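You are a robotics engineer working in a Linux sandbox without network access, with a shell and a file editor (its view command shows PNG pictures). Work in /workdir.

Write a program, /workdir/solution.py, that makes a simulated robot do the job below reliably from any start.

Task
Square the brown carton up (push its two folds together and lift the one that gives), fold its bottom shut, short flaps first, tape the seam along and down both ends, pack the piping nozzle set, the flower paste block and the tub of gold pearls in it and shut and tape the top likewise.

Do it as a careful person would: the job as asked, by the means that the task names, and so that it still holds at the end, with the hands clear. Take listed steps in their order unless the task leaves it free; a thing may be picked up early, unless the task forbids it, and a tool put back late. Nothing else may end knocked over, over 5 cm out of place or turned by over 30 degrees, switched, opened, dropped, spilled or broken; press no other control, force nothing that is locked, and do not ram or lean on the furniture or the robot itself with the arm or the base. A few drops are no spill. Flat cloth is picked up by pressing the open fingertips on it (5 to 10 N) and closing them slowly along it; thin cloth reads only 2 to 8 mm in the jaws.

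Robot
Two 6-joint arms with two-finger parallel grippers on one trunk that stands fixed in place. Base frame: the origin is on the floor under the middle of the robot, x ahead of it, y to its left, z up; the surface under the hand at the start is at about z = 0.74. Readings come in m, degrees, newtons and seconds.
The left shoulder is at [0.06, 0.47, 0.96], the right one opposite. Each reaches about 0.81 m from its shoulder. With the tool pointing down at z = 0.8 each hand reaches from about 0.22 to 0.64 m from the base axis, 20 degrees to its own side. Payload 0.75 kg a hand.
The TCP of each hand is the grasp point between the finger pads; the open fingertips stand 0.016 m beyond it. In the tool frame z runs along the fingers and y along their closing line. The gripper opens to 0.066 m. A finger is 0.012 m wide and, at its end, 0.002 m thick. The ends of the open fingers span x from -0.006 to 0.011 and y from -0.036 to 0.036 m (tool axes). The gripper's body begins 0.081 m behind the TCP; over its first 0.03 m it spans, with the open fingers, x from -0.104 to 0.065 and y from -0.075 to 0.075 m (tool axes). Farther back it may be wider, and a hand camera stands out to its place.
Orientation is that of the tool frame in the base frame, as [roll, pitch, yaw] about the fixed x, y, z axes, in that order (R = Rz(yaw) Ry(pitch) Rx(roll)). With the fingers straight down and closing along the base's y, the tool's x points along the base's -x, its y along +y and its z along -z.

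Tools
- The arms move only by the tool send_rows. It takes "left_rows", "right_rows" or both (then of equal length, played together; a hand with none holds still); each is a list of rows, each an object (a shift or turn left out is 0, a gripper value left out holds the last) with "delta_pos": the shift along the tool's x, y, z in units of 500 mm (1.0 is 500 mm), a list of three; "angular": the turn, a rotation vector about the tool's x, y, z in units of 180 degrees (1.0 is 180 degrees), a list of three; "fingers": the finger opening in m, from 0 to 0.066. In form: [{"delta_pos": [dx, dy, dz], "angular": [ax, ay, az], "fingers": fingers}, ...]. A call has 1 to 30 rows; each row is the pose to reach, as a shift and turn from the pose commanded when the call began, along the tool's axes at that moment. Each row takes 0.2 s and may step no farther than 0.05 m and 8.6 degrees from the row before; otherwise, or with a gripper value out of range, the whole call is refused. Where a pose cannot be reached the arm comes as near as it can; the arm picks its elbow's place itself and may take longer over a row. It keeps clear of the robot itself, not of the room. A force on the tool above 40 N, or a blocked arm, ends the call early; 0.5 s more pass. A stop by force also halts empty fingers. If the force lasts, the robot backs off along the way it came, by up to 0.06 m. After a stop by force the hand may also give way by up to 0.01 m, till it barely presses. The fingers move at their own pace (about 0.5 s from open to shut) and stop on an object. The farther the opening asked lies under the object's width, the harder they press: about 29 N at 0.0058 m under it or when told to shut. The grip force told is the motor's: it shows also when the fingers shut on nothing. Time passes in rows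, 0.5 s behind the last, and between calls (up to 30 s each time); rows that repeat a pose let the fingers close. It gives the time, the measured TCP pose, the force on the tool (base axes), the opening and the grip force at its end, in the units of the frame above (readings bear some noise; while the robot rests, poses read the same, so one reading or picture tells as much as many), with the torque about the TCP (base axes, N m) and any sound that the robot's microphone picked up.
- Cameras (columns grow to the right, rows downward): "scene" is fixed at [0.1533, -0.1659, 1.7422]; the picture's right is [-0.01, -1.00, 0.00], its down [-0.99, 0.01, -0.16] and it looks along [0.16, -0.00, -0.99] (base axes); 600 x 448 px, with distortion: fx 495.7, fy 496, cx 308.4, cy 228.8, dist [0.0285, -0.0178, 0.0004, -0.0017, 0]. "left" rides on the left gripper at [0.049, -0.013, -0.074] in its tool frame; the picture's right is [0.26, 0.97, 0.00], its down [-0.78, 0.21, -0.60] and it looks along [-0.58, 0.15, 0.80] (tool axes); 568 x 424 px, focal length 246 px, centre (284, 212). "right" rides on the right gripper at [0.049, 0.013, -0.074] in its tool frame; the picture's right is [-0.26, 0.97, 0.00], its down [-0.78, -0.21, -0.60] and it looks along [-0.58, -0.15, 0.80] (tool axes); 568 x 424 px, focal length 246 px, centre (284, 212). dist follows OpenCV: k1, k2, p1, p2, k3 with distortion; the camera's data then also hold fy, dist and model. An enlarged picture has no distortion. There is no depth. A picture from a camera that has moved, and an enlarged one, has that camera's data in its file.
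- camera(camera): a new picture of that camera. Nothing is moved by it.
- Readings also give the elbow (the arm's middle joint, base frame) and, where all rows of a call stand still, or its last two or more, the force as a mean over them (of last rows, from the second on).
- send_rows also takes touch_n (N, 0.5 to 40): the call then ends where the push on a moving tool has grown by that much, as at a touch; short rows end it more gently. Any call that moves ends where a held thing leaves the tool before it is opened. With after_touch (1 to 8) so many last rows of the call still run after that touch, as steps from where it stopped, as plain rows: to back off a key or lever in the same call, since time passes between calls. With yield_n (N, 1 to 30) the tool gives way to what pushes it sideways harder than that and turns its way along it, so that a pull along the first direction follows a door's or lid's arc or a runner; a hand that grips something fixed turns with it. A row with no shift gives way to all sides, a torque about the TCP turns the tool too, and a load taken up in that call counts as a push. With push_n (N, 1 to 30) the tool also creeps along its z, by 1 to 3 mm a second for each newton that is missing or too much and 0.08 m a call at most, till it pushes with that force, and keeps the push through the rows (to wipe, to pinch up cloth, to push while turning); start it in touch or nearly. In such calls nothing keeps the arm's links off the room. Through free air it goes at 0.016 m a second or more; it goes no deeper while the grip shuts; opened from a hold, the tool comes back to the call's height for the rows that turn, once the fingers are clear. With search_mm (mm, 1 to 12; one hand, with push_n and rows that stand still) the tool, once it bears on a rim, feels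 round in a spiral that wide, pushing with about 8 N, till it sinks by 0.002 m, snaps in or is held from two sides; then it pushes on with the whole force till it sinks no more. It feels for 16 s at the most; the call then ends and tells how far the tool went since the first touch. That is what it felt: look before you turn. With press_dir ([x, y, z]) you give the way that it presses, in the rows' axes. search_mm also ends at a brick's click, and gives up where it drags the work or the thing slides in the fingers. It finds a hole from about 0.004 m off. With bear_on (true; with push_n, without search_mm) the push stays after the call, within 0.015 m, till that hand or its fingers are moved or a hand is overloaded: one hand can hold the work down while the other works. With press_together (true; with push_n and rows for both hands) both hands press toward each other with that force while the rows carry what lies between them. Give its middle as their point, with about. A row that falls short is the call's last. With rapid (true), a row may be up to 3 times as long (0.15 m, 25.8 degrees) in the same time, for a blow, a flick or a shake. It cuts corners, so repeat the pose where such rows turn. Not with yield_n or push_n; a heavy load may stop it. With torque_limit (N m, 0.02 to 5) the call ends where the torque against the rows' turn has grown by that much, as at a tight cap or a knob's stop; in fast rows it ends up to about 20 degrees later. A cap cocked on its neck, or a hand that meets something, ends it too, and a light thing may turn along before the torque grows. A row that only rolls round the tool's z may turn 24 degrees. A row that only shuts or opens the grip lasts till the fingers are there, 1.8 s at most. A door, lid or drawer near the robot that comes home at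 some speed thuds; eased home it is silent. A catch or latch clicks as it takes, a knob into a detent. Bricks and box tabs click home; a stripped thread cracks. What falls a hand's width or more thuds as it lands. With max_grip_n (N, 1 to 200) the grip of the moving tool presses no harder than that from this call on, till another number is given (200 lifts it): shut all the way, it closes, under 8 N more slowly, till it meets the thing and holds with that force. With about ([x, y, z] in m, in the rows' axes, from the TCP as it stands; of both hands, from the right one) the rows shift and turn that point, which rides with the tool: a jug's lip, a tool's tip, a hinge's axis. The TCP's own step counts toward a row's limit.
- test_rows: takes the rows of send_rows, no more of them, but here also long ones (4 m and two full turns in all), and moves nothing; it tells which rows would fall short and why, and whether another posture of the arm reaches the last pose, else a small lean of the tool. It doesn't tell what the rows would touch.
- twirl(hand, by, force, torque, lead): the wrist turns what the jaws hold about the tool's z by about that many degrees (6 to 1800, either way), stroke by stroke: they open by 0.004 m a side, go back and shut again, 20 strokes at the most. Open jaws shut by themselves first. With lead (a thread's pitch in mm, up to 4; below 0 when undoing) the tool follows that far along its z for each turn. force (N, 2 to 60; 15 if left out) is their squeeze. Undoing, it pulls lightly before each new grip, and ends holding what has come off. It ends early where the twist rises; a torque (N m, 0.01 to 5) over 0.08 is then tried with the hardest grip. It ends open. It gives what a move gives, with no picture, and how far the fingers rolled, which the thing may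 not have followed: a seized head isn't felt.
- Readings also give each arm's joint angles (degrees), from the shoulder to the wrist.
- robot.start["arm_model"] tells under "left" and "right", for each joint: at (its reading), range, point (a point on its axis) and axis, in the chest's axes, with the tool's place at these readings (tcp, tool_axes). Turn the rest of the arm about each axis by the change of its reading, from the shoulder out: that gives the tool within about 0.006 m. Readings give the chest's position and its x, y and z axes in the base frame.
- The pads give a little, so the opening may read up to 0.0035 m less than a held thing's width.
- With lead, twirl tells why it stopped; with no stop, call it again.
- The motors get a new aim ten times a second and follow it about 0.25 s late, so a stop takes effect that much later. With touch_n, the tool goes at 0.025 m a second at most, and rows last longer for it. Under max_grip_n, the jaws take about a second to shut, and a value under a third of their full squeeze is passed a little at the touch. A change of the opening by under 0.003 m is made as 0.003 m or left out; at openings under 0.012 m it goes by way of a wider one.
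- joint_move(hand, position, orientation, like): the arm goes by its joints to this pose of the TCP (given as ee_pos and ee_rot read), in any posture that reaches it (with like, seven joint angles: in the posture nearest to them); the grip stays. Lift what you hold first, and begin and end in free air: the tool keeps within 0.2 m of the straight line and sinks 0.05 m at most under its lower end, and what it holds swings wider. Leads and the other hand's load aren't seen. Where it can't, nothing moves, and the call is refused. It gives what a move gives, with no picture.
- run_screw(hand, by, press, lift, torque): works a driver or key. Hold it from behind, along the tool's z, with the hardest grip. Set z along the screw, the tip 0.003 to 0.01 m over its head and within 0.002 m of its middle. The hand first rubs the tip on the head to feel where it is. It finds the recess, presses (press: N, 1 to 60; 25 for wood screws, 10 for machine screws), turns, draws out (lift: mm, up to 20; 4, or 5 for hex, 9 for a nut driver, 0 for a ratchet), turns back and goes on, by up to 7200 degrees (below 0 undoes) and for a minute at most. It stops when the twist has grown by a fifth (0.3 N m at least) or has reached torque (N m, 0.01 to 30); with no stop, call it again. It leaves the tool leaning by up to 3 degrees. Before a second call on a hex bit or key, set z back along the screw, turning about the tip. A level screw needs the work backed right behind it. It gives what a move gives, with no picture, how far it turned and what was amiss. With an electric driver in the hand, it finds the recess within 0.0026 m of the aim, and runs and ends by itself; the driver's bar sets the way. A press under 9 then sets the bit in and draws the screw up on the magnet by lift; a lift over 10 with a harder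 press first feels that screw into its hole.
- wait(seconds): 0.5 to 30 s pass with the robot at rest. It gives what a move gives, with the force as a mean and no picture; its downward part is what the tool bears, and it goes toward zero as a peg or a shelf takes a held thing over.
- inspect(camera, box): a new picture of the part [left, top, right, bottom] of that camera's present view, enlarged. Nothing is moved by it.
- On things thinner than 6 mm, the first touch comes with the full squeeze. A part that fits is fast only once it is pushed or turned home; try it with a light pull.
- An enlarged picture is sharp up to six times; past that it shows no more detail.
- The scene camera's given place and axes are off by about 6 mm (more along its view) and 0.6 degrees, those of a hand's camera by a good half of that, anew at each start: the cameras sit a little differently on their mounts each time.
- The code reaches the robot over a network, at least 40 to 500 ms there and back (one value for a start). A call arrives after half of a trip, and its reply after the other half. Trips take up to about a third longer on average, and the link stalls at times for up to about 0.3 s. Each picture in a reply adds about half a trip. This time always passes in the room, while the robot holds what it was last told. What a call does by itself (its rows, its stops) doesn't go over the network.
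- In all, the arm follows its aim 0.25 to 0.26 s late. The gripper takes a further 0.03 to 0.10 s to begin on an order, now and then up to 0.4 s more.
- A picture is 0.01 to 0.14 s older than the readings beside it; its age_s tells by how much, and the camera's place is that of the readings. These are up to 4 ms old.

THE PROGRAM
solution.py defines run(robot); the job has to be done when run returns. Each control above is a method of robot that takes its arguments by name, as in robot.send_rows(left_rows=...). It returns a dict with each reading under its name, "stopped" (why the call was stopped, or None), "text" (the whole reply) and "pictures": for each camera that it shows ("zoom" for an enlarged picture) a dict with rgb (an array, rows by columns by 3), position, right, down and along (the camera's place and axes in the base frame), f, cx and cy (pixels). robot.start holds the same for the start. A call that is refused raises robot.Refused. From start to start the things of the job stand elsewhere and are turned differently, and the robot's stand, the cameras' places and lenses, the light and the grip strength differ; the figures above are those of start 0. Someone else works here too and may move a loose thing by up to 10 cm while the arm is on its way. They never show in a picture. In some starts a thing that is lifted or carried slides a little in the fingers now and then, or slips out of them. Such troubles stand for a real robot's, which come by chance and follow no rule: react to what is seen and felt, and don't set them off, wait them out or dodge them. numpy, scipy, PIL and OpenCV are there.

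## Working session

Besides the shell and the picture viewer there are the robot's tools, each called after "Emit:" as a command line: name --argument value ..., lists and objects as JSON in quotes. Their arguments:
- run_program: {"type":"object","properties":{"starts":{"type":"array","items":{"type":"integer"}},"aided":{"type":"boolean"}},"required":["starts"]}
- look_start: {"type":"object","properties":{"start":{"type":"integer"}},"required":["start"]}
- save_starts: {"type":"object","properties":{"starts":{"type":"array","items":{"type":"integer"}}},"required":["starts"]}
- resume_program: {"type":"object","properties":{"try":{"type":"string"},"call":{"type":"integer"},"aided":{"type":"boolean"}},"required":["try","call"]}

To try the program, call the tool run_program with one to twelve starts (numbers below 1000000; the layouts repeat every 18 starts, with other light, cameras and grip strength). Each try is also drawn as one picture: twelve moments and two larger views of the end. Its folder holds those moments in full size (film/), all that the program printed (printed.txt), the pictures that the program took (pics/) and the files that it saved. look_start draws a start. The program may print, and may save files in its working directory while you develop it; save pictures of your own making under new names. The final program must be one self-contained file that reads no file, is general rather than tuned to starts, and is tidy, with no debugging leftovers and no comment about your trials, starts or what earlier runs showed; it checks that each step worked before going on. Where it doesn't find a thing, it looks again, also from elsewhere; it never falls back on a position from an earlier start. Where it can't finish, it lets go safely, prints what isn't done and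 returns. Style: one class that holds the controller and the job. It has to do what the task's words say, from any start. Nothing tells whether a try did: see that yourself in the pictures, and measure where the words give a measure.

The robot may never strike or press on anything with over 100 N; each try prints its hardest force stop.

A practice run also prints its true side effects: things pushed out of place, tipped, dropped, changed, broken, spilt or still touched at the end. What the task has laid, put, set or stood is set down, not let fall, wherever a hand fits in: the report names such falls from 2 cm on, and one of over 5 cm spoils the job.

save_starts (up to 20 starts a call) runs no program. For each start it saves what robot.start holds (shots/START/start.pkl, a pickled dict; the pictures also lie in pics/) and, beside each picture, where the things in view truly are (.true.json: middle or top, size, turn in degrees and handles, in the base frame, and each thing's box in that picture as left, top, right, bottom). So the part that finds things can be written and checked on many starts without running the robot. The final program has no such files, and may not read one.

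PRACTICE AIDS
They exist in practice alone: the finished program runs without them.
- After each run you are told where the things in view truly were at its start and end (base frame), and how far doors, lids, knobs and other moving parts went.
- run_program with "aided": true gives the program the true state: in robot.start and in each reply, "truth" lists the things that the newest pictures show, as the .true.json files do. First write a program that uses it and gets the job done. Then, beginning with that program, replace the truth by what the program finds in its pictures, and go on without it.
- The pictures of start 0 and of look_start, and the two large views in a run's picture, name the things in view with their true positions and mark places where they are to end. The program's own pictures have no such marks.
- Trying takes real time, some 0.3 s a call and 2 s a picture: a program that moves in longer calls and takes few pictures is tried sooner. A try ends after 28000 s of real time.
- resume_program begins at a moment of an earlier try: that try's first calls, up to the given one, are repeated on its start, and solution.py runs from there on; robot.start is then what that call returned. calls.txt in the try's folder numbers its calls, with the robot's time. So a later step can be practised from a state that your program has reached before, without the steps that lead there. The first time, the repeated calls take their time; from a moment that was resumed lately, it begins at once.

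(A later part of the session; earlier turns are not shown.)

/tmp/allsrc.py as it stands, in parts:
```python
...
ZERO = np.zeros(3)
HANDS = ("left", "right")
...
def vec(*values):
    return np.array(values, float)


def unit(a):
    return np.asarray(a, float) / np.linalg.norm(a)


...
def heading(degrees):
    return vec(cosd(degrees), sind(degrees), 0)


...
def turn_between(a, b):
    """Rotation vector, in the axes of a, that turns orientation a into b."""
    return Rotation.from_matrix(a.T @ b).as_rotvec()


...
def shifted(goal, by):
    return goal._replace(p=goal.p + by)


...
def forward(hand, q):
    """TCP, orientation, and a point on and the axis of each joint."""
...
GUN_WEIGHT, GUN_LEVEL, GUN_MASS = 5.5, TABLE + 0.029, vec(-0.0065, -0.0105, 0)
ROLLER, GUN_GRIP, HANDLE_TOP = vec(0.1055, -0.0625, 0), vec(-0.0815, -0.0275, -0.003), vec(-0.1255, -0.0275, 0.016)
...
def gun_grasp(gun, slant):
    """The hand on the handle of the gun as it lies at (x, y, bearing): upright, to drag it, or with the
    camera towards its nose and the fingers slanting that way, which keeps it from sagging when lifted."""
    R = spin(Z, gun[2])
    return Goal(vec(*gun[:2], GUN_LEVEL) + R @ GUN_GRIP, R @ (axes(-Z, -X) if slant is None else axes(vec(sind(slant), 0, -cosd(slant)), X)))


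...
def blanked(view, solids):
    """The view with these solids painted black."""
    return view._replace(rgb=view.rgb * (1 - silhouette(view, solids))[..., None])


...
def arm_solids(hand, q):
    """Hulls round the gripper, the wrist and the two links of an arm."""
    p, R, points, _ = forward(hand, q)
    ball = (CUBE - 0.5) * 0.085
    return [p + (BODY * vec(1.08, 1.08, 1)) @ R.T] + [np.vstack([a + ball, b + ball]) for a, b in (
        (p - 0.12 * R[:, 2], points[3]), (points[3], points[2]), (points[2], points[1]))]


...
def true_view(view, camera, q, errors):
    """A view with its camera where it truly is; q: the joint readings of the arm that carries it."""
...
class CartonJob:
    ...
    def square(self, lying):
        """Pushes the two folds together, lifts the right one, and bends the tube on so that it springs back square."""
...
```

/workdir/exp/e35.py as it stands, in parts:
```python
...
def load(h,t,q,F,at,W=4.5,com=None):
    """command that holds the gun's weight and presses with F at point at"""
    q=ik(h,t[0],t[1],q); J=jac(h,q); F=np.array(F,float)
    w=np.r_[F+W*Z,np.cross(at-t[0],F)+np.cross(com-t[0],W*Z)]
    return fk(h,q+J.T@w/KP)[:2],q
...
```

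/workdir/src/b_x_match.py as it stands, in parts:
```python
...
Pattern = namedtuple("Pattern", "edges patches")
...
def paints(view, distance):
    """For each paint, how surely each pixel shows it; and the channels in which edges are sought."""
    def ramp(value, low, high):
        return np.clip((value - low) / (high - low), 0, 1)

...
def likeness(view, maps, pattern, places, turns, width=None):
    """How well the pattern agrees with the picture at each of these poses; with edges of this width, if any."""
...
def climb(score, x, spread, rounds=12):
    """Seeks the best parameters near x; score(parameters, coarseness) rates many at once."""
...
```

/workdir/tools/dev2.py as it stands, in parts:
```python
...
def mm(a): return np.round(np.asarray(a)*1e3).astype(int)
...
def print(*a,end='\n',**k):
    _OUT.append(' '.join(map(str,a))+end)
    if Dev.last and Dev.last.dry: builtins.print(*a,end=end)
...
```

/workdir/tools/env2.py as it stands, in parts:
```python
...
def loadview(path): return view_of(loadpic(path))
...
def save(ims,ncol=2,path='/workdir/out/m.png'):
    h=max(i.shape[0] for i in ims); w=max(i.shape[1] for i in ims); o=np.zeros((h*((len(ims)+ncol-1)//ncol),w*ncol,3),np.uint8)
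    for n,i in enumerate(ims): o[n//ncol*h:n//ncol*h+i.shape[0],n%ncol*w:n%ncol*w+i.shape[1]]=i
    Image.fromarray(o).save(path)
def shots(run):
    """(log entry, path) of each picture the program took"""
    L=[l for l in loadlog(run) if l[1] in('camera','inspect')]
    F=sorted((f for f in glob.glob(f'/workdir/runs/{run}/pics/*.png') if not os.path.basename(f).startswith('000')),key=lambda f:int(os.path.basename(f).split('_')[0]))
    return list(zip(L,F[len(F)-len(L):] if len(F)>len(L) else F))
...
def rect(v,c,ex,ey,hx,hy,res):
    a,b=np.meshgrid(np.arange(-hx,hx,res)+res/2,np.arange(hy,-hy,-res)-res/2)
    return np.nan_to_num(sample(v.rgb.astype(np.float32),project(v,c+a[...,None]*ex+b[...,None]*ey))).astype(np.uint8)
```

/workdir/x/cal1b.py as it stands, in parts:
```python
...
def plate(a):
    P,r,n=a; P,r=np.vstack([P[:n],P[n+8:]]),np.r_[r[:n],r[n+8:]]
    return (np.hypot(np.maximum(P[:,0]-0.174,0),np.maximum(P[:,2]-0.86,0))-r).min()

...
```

View /workdir/out/m.png

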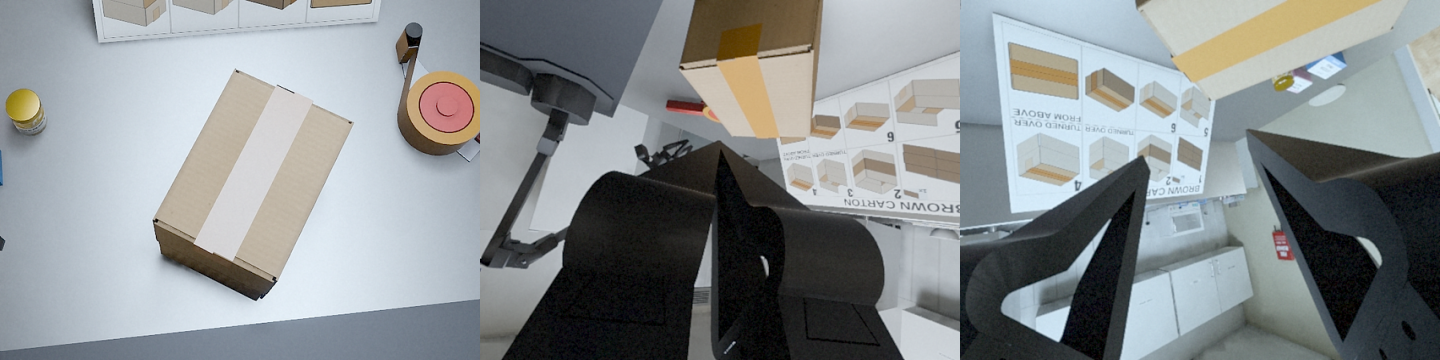

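```bash
cd /workdir && python3 - <<'E'
exec(open('tools/env2.py').read())
P='runs/056_start10/pics/'
def crop(f,b,k): return cv2.resize(np.array(Image.open(P+f).convert('RGB'))[b[1]:b[3],b[0]:b[2]],None,fx=k,fy=k,interpolation=cv2.INTER_CUBIC)
b=(270,50,510,290)
save([crop('266_scene.png',b,2),crop('272_scene.png',b,2),crop('558_scene.png',b,2)],3)
E
sed -n '1,/^def fit_held/p' src/b_x_match.py
```

```text
# ---------------------------------------------------------------- the look of the things

# In a thing's own axes: its edges (points, each with the direction across it), and its patches
# (paint, weight, and points, each with the direction from which it counts); the first patch has to be there.
Pattern = namedtuple("Pattern", "edges patches")


def line(a, b, count=8):
    """Points along a level edge, each with the direction to its right."""
    points = np.linspace(a, b, 2 * count + 1)[1::2]
    return np.stack([points, np.tile(unit(np.cross(np.subtract(b, a), Z)), (count, 1))], 1)


def ring(centre, radius, count=24):
    across = np.array([heading(a) for a in np.linspace(0, 360, count, endpoint=False)])
    return np.stack([centre + radius * across, across], 1)


def on_top(points):
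    return np.stack([points, np.tile(Z, (len(points), 1))], 1)


def spots(xs, ys, z):
    return on_top(np.array(list(product(xs, ys, [z]))))


def behind(rim, gap):
    """Points outside a top's rim; they count where the thing's own side does not show."""
    return np.stack([rim[:, 0] + gap * rim[:, 1], -rim[:, 1]], 1)


def packet_pattern(name, paint):
    """A packet with a white label under a coloured band."""
    x, y, z = vec(*ITEMS[name][:3]) * (0.5, 0.5, 1)
    corners, along = [(-x, -y, z), (x, -y, z), (x, y, z), (-x, y, z)], np.linspace(-0.036, 0.036, 7)
    rim = np.vstack([line(corners[k - 1], corners[k]) for k in range(4)])
    return Pattern(np.vstack([rim, line((-x, 0.0133, z), (x, 0.0133, z))]), [
        (paint, 1.0, spots(along, (0.017, 0.022), z)), (paint, -1.0, spots(along, (-0.017, -0.005, 0.008), z)),
        (paint, -2.0, behind(rim[::2], 0.005)), ("print", 0.8, spots(along[2:5] * 1.3, (-0.005, 0.006), z)),
        ("white", 0.3, spots(along[[0, 1, 5, 6]], (-0.02, 0.008), z))])


def leaflet_pattern():
    """Brown drawings on a white board that leans back; from the middle of its foot."""
    sides = [line((k, 0, 0), (k, 0.305, 0), 12) for k in (-0.21, 0.21)] + [line((-0.21, k, 0), (0.21, k, 0), 16) for k in (0.004, 0.305)]
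    drawings = np.vstack([spots((x - 0.03, x, x + 0.03), (y - 0.01, y + 0.01), 0) for x, y in (
        (-0.145, 0.192), (-0.05, 0.192), (0.155, 0.235), (-0.05, 0.085), (0.052, 0.07), (0.155, 0.055), (0.155, 0.08))])
    margins, lean = spots(np.linspace(-0.09, 0.19, 10), (0.018, 0.125), 0), spin(X, 90 - LEAFLET_LEAN).T
    return Pattern(np.vstack(sides) @ lean, [("brown", 1.0, drawings @ lean), ("brown", -1.0, margins @ lean), ("white", 0.3, margins @ lean)])


def gun_pattern():
    """From the foot of the roll's axis: the orange roll round its red hub, the roller and the red handle."""
    top, (x, y, z) = 0.055 * Z, HANDLE_TOP + (GUN_LEVEL - TABLE) * Z
    sides = [line((x - 0.06, y + k, z), (x + 0.06, y + k, z), 16) for k in (-0.011, 0.011)]
    roll, handle = on_top(ring(top, 0.046, 16)[:, 0]), np.linspace(x - 0.058, x + 0.058, 10)
    return Pattern(np.vstack([ring(top, 0.054), ring(top, 0.0375), ring(ROLLER + top, 0.012, 12)] + sides), [
        ("red", 0.4, on_top(ring(top, 0.026, 12)[:, 0])), ("gold", 0.3, roll), ("red", -0.3, roll), ("red", 0.6, spots(handle, (y,), z)),
        ("red", -0.6, behind(np.vstack([sides[0], line((x + 0.06, y + 0.011, z), (x - 0.06, y + 0.011, z), 16)])[::2], 0.005))])


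LID = ring(0.064 * Z, 0.0235)
PATTERNS = {NOZZLES: packet_pattern(NOZZLES, "blue"), PASTE: packet_pattern(PASTE, "pink"), GUN: gun_pattern(), LEAFLET: leaflet_pattern(),
            TUB: Pattern(LID, [("gold", 0.7, on_top(ring(0.064 * Z, 0.015, 12)[:, 0])), ("gold", -1.5, behind(LID, 0.005)),
                               ("gold", 1.5, ring(0.056 * Z, 0.0235))])}
SURE = {NOZZLES: 1.5, PASTE: 1.5, TUB: 1.3, GUN: 1.4, LEAFLET: 1.25}   # the likeness from which a thing counts as found

# Where to seek a thing: the hand on its side, bounds of x and y, its bearings, and sights for that hand's camera.
WHERE = {name: ("left", (0.17, -0.12), (0.74, 0.5), range(0, 360, 15),
                [(vec(x, y, TABLE), 0, 25, 160, 0.3) for x, y in ((0.45, 0.3), (0.5, 0.12), (0.32, 0.1), (0.3, 0.32), (0.6, 0.28))])
         for name in ITEMS}
WHERE[GUN] = ("right", (0.25, -0.72), (0.68, -0.2), range(-50, 71, 10),
              [(vec(x, y, TABLE), 0, 25, 160, 0.36) for x, y in ((0.42, -0.48), (0.42, -0.34), (0.45, -0.6))])
WHERE[LEAFLET] = ("right", (0.42, -0.42), (0.82, 0.1), range(-110, -69, 5),
                  [(vec(0.64, y, TABLE + 0.11), 0, 60, 160, 0.42) for y in (-0.15, -0.28, -0.02)])


def paints(view, distance):
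    """For each paint, how surely each pixel shows it; and the channels in which edges are sought."""
    def ramp(value, low, high):
        return np.clip((value - low) / (high - low), 0, 1)

    light, warm, green = colours(view)
    lit, stroke = ramp(light, 0.1, 0.3), max(1.0, 0.002 * view.f[0] / distance)
    thin = cv2.morphologyEx(np.log(light), cv2.MORPH_BLACKHAT, np.ones((2 * int(1.5 * stroke + 0.5) + 1,) * 2, np.uint8))
    maps = {"blue": ramp(-warm, 0.1, 0.35) * lit,
            "pink": ramp(-green, 0.06, 0.2) * ramp(warm, -0.15, -0.05) * ramp(-warm, -0.55, -0.35) * lit,
            "gold": ramp(warm, 0.05, 0.45) * ramp(green - 0.1 * warm, -0.05, 0.08) * lit,
            "red": ramp(warm, 0.15, 0.4) * ramp(-green, 0.1, 0.3),
            "print": ramp(cv2.GaussianBlur(np.minimum(thin, 0.3), (0, 0), stroke), 0.02, 0.07) * ramp(-np.hypot(warm, green), -0.25, -0.1) * lit,
            "brown": ramp(warm, 0.05, 0.17),
            "white": ramp(light, 0.6, 1.0) * ramp(-np.hypot(warm, green), -0.25, -0.1),
            "edge": np.dstack([np.log(light + 0.15), warm * lit, 0.7 * green * lit])}
    hidden = cv2.dilate((~view.rgb.any(2)).astype(np.uint8), np.ones((5, 5), np.uint8)) > 0
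    for image in maps.values():
        image[hidden] = np.nan
    return {name: image.astype(np.float32) for name, image in maps.items()}


def likeness(view, maps, pattern, places, turns, width=None):
    """How well the pattern agrees with the picture at each of these poses; with edges of this width, if any."""
    def values(image, points):
        pixels = project(view, places[:, None] + points @ turns.transpose(0, 2, 1))
        return np.concatenate([sample(image, pixels[k:k + 30000]) for k in range(0, len(pixels), 30000)])

    parts, camera = [], np.einsum("kij,ki->kj", turns, view.p - places)
    for paint, weight, patch in pattern.patches:
        counts = camera @ patch[:, 1].T > (patch[:, 0] * patch[:, 1]).sum(1)
        parts.append((counts * np.nan_to_num(weight * values(maps[paint], patch[:, 0]), nan=min(0, 0.2 * weight))).mean(1))
    if width:
        points, across = pattern.edges[:, 0], pattern.edges[:, 1] * width
        step = np.linalg.norm(values(maps["edge"], points + across) - values(maps["edge"], points - across), axis=2)
        parts.append(1.5 * np.nan_to_num(step / (step + 0.2), nan=0.3).mean(1))
    return sum(parts) * np.minimum(1, 0.55 + parts[0] / pattern.patches[0][1])


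def climb(score, x, spread, rounds=12):
    """Seeks the best parameters near x; score(parameters, coarseness) rates many at once."""
    dice, cloud = np.random.default_rng(0), np.diag(np.square(spread))
    for coarseness in np.geomspace(1, 0.25, rounds):
        tried = dice.multivariate_normal(x, cloud, 60 * len(x))
        best = tried[np.argsort(-score(tried, coarseness))[:10 * len(x)]]
        x, cloud = best.mean(0), 0.3 * cloud + 0.7 * (best - x).T @ (best - x) / len(best)
    return x, score(x[None], 0.25)[0]


def find_pattern(view, name, low, high, turns=range(0, 360, 15), floor=TABLE):
    """Where a thing lies between these bounds of x and y: (x, y, bearing), and how like it that looks."""
    maps, pattern = paints(view, view.p[2] - TABLE), PATTERNS[name]
    grain = 0.012 if name == LEAFLET else 0.006

    def score(x, coarseness=None):
        turns = Rotation.from_rotvec(np.radians(x[:, 2:]) * Z).as_matrix()
        return likeness(view, maps, pattern, np.c_[x[:, :2], np.full(len(x), floor)], turns, coarseness and 0.7 * grain * coarseness)

    grid = np.array(list(product(np.arange(low[0], high[0], grain), np.arange(low[1], high[1], grain), [0] if name == TUB else turns)))
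    rough, found = score(grid), []
    for _ in range(4):
        x = grid[rough.argmax()]
        found.append(climb(score, x, vec(0.7 * grain, 0.7 * grain, 5)))
        rough[(np.abs(grid - x) < (2.5 * grain, 2.5 * grain, 25)).all(1)] = -9
    return max(found, key=lambda f: f[1])


def held_pattern():
    """What the hand's camera sees of the gun in the jaws: the near side of the roll, and the handle."""
    top, (x, y, z) = 0.026 * Z, HANDLE_TOP
    rim, hub, foot = (ring(*r, 72) for r in ((top, 0.054), (top, 0.0375), (top - 0.05 * Z, 0.054)))
    left, right = line((x + 0.06, y + 0.0102, z - 0.001), (x, y + 0.0102, z - 0.001), 16), line((x, y - 0.011, z - 0.004), (x + 0.06, y - 0.011, z - 0.004), 16)
    end = line((x + 0.0645, y - 0.007, z - 0.0015), (x + 0.0645, y + 0.007, z - 0.0015), 6)
    face, core = on_top(ring(top, 0.046, 72)[31:48, 0]), on_top(ring(top, 0.033, 72)[34:45, 0])
    return Pattern(np.vstack([rim[30:48], hub[32:46], foot[30:40], left, right, end]), [
        ("red", 0.5, spots(np.linspace(x, x + 0.061, 10), (y - 0.007, y + 0.007), z)), ("red", 0.3, core), ("red", -0.3, face), ("gold", 0.3, face),
        ("red", 0.3, spots((x + 0.062,), (y - 0.005, y, y + 0.005), z)), ("red", -0.4, spots((x + 0.069, x + 0.073), (y - 0.005, y, y + 0.005), z))])


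def fit_held(view, place, R):
```

View /workdir/out/m.png

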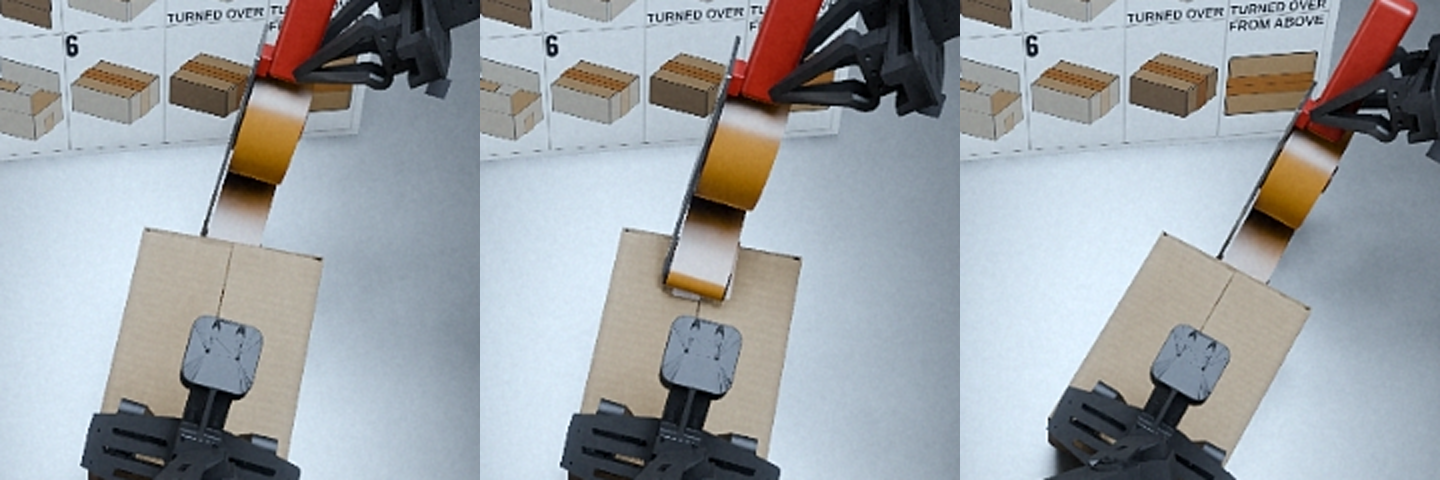

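```bash
cd /workdir && cat > tools/gunset.py <<'E'
exec(open('/workdir/tools/env2.py').read())
def tgun(t,R0):
    c=vec(*t['centre']); h=vec(*t['handles'][0])
    def res(w):
        Rg=Rotation.from_rotvec(w).as_matrix()@R0; x=Rg[:,0]; a=np.radians(t['yaw'])
        return np.r_[(c+Rg@vec(-0.094,-0.017,0)-h)/0.0005,(np.degrees(np.arccos(Rg[2,2]))-t['tilt'])/0.4,(x[0]*np.sin(a)-x[1]*np.cos(a))/0.008,w/0.08]
    w=least_squares(res,np.zeros(3)).x; Rg=Rotation.from_rotvec(w).as_matrix()@R0; return c+Rg@vec(.0365,.0105,0),Rg
def gunset(run,calls=None):
    E=pickle.load(open(sorted(glob.glob(f'/workdir/runs/{run}/state_*.pkl'))[-1],'rb'))['errors']; out=[]
    hold=gun_grasp(vec(0,0,0),35); held=hold.R.T@(vec(0,0,GUN_LEVEL)-hold.p),hold.R.T
    for l,f in shots(run):
        if not f.endswith(('scene.png','zoom.png')) or (calls and l[0] not in calls) or not 0.02<l[4]['right_opening']<0.026: continue
        t=[t for t in l[3] or [] if t['name']=='red tape gun']
        if not t or t[0]['centre'][2]<0.8: continue
        q={h:np.radians(np.delete(l[4][h+'_joint angles'],2))+E[h][:6] for h in HANDS}; p,R=forward('right',q['right'])[:2]
        v=true_view(loadview(f),'scene',None,E['scene'])
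        out.append(dict(n=l[0],view=v,nom=(p+R@held[0],R@held[1]),true=tgun(t[0],R@held[1]),q=q))
    return out
E
python3 - <<'E'
exec(open('/workdir/tools/gunset.py').read())
G=gunset('056_start10'); print([g['n'] for g in G])
ims=[]
for g in G:
    if g['n'] not in(232,238,293,513,519,303): continue
    c,R=g['true']; c=c+vec(.003,.006,0); v=g['view']
    # unwrap: rectify on the plane through the roll axis facing the camera
    n=v.p-c; n=unit(n-R[:,2]*(n@R[:,2])); up=np.cross(R[:,2],n); up*=np.sign(up@-R[:,0])
    im=rect(v,c,R[:,2],up,0.06,0.17,0.0005)
    def P(pts):
        W=c+np.array(pts)@R.T; d=W-v.p; k=((c-v.p)@n)/(d@n); Q=v.p+d*k[:,None]-c
        return np.c_[(Q@R[:,2]+0.06)/0.0005-.5,(0.17-Q@up)/0.0005-.5]
    im=np.ascontiguousarray(im)
    for col,pts in(((0,255,0),[0.054*heading(a)+z*Z for a in range(150,331,15) for z in(-0.024,0.026)]),((0,0,255),[ROLLER+0.012*heading(a)+z*Z for a in range(180,361,45) for z in(-0.024,0.026)]),((255,255,0),[vec(x,-0.0385,z) for x in(-0.188,-0.16,-0.13,-0.1,-0.062) for z in(-0.016,0.016)])):
        for p in P(pts): cv2.circle(im,tuple(np.round(p).astype(int)),1,col,-1)
    ims.append(im); print(g['n'],np.round(R.T@n,2))
save(ims,6)
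E
```

```text
[232, 238, 248, 259, 261, 289, 293, 303, 314, 316, 513, 519, 529, 536, 538]
232 [-0.56 -0.83  0.  ]
238 [-0.59 -0.81  0.  ]
293 [-0.53 -0.85 -0.  ]
303 [-0.71  0.7  -0.  ]
513 [-0.57 -0.82 -0.  ]
519 [-0.6 -0.8  0. ]
```

View /workdir/out/m.png

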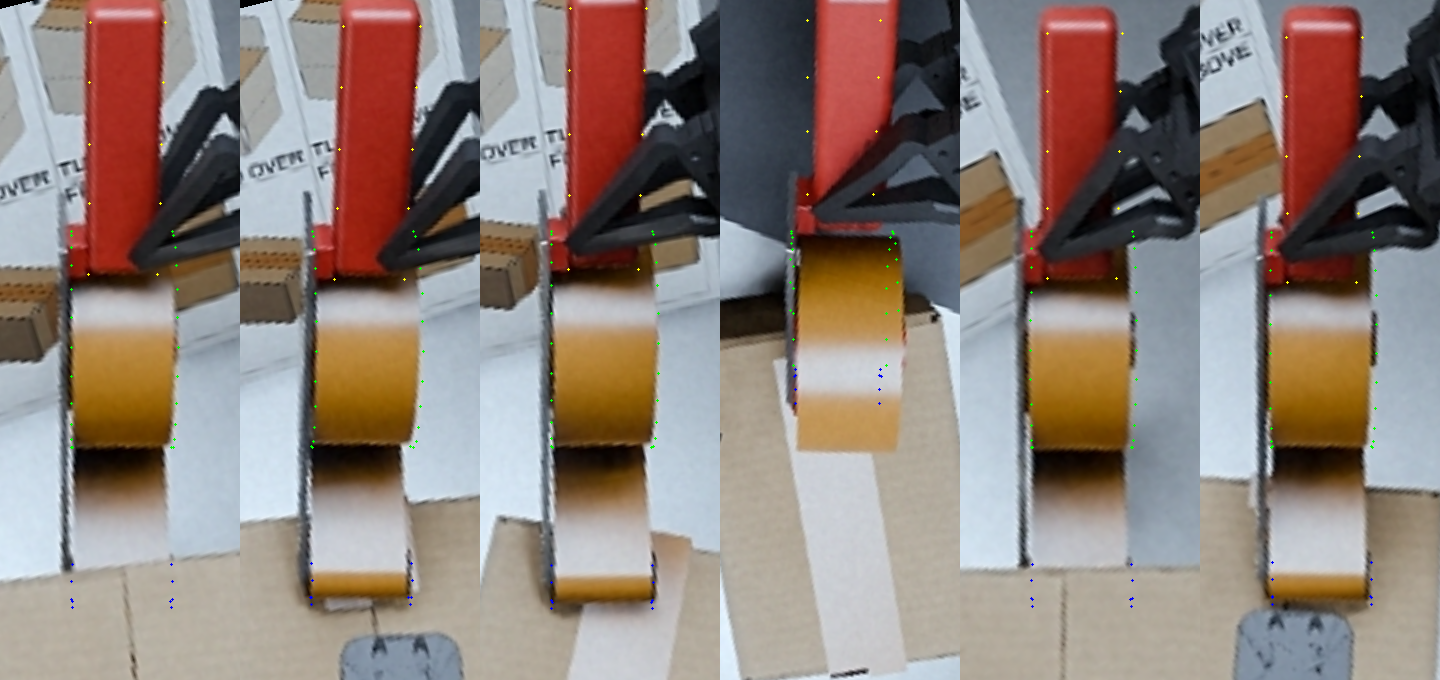

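```bash
cd /workdir && python3 - <<'E'
p='src/b_x_match.py'; s=open(p).read()
s=s[:s.index('def fit_held')]
s=s.replace('''            "brown": ramp(warm, 0.05, 0.17),''','''            "brown": ramp(warm, 0.05, 0.17),
            "dark": ramp(-light, -0.6, -0.3),''')
s+='''def upright_pattern():
    """The gun nose down, seen edge-on from its front: handle, roll, the run of tape, roller and side plate."""
    def strip(points, zs, way):
        return np.array([(point + z * Z, way) for point in points for z in zs])

    front, roll = heading(235), [0.054 * heading(a) for a in range(240, 316, 10)]
    run, roller = np.linspace((0.075, -0.035, 0), ROLLER, 6), [ROLLER + 0.012 * heading(a) for a in (265, 285)]
    handle, across = np.linspace((-0.18, -0.0385, 0), (-0.125, -0.0385, 0), 6), (-0.016, -0.005, 0.007, 0.018)
    ends = [strip([centre + radius * heading(325)], across, heading(325)) for centre, radius in ((ZERO, 0.054), (ROLLER, 0.012))]
    return Pattern(np.vstack([strip([*roll, *run, *roller], (-0.024, 0.026), Z), strip(run, (-0.03,), Z), strip(handle, (-0.016, 0.018), Z), *ends]), [
        ("gold", 0.6, strip(roll[2:], across, front)), ("gold", 0.3, strip(roller, across, front)), ("gold", -0.3, strip(roll[2:], (0.032,), front)),
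        ("red", 0.5, strip(handle, (-0.011, 0.013), front)), ("red", -0.4, strip(handle, (-0.021, 0.024), front)),
        ("dark", 0.4, strip(run, (-0.027,), front)), ("dark", -0.3, strip(run[1:], (-0.019, 0.02), front))])


def fit_held(view, pattern, place, R, spread):
    """The pose of the gun in the jaws and how like it that looks; spread: how far it may be turned and shifted."""
    maps = paints(view, np.linalg.norm(place - view.p))

    def poses(x):
        turns = R @ Rotation.from_rotvec(x[:, :3]).as_matrix()
        return place + (GUN_GRIP + x[:, 3:]) @ R.T - turns @ GUN_GRIP, turns

    def score(x, coarseness):
        return likeness(view, maps, pattern, *poses(x), 0.004 * coarseness ** 1.3) - 0.01 * np.square(x / spread).sum(1)

    seeds = np.random.default_rng(0).normal(0, 1.2 * spread, (3000, 6))
    x, quality = max((climb(score, seed, 0.5 * spread, 16) for seed in seeds[np.argsort(-score(seeds, 1))[:4]]), key=lambda found: found[1])
    return *(a[0] for a in poses(x[None])), quality
'''
open(p,'w').write(s)
E
cat > /tmp/t.py <<'E'
exec(open('/workdir/tools/gunset.py').read())
import time
off=vec(.003,.006,0)
for run in('056_start10','053_start10','055_start10'):
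  for g in gunset(run):
    c,R=g['true']; c=c+off; c0,R0=g['nom']; n=R.T@unit(g['view'].p-c)
    if n[1]>-0.6 or (c+R@ROLLER)[2]<{'056_start10':0.92 if g['n']<400 else 0.85,'053_start10':0.92,'055_start10':0.85}[run]: continue
    v=blanked(g['view'],[s for s in arm_solids('left',g['q']['left'])]); t=time.time()
    p,Rf,q=fit_held(v,upright_pattern(),c0,R0,vec(0.03,0.1,0.04,0.008,0.005,0.01))
    print(run[:3],g['n'],'true-nom',np.round(np.degrees(turn_between(R0,R))),mm(R0.T@(c+R@GUN_GRIP-c0-R0@GUN_GRIP)),mm(R0.T@(c+R@ROLLER-c0-R0@ROLLER)),'fit err',np.round(np.degrees(turn_between(R,Rf)),1),mm(R.T@(p+Rf@ROLLER-c-R@ROLLER)),'%.2f'%q,'%.1fs'%(time.time()-t))
E
python3 /tmp/t.py
```

```text
056 238 true-nom [ 0.  7. -0.] [ -4   2 -17] [ -5   1 -40] fit err [-0.3 -0.5  4.4] [ 4 18  0] 2.23 0.4s
056 293 true-nom [ 1.  3. -2.] [2 2 3] [ 0 -5 -7] fit err [-1.  -0.5  2.3] [1 8 1] 2.32 0.4s
056 519 true-nom [-1.  4.  0.] [7 1 4] [ 7  2 -7] fit err [ 1.9 -0.1  1.4] [-7  8 -2] 1.93 0.4s
053 282 true-nom [-0.  1.  4.] [ 7 -2  2] [ 9 13  0] fit err [-0.3 -0.3 -2.5] [-9 -2  2] 2.17 0.4s
053 284 true-nom [ 1.  2. -1.] [8 1 3] [ 7 -3 -3] fit err [-2.  -0.4  2.2] [-9  9  2] 2.13 0.4s
053 289 true-nom [ 0.  1. -3.] [8 2 3] [ 6 -6  1] fit err [-1.2  0.3  1.6] [-8  8  1] 2.41 0.4s
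055 503 true-nom [0. 6. 4.] [10 -2  3] [ 12  12 -15] fit err [ 0.4 -0.6 -4.2] [-12  -9   1] 2.24 0.4s
055 505 true-nom [-1.  6.  3.] [11  2  4] [ 12  11 -13] fit err [ 1.  -0.7 -2.4] [-6 -8  1] 2.25 0.4s
055 507 true-nom [ 1.  6. -0.] [13  2  4] [ 12   0 -15] fit err [-0.5 -0.7  0.2] [-12   0   2] 2.08 0.4s
055 512 true-nom [-0.  4. -3.] [12  2  3] [10 -8 -9] fit err [ 0.2 -0.   0.7] [-15   3   0] 2.16 0.4s
```

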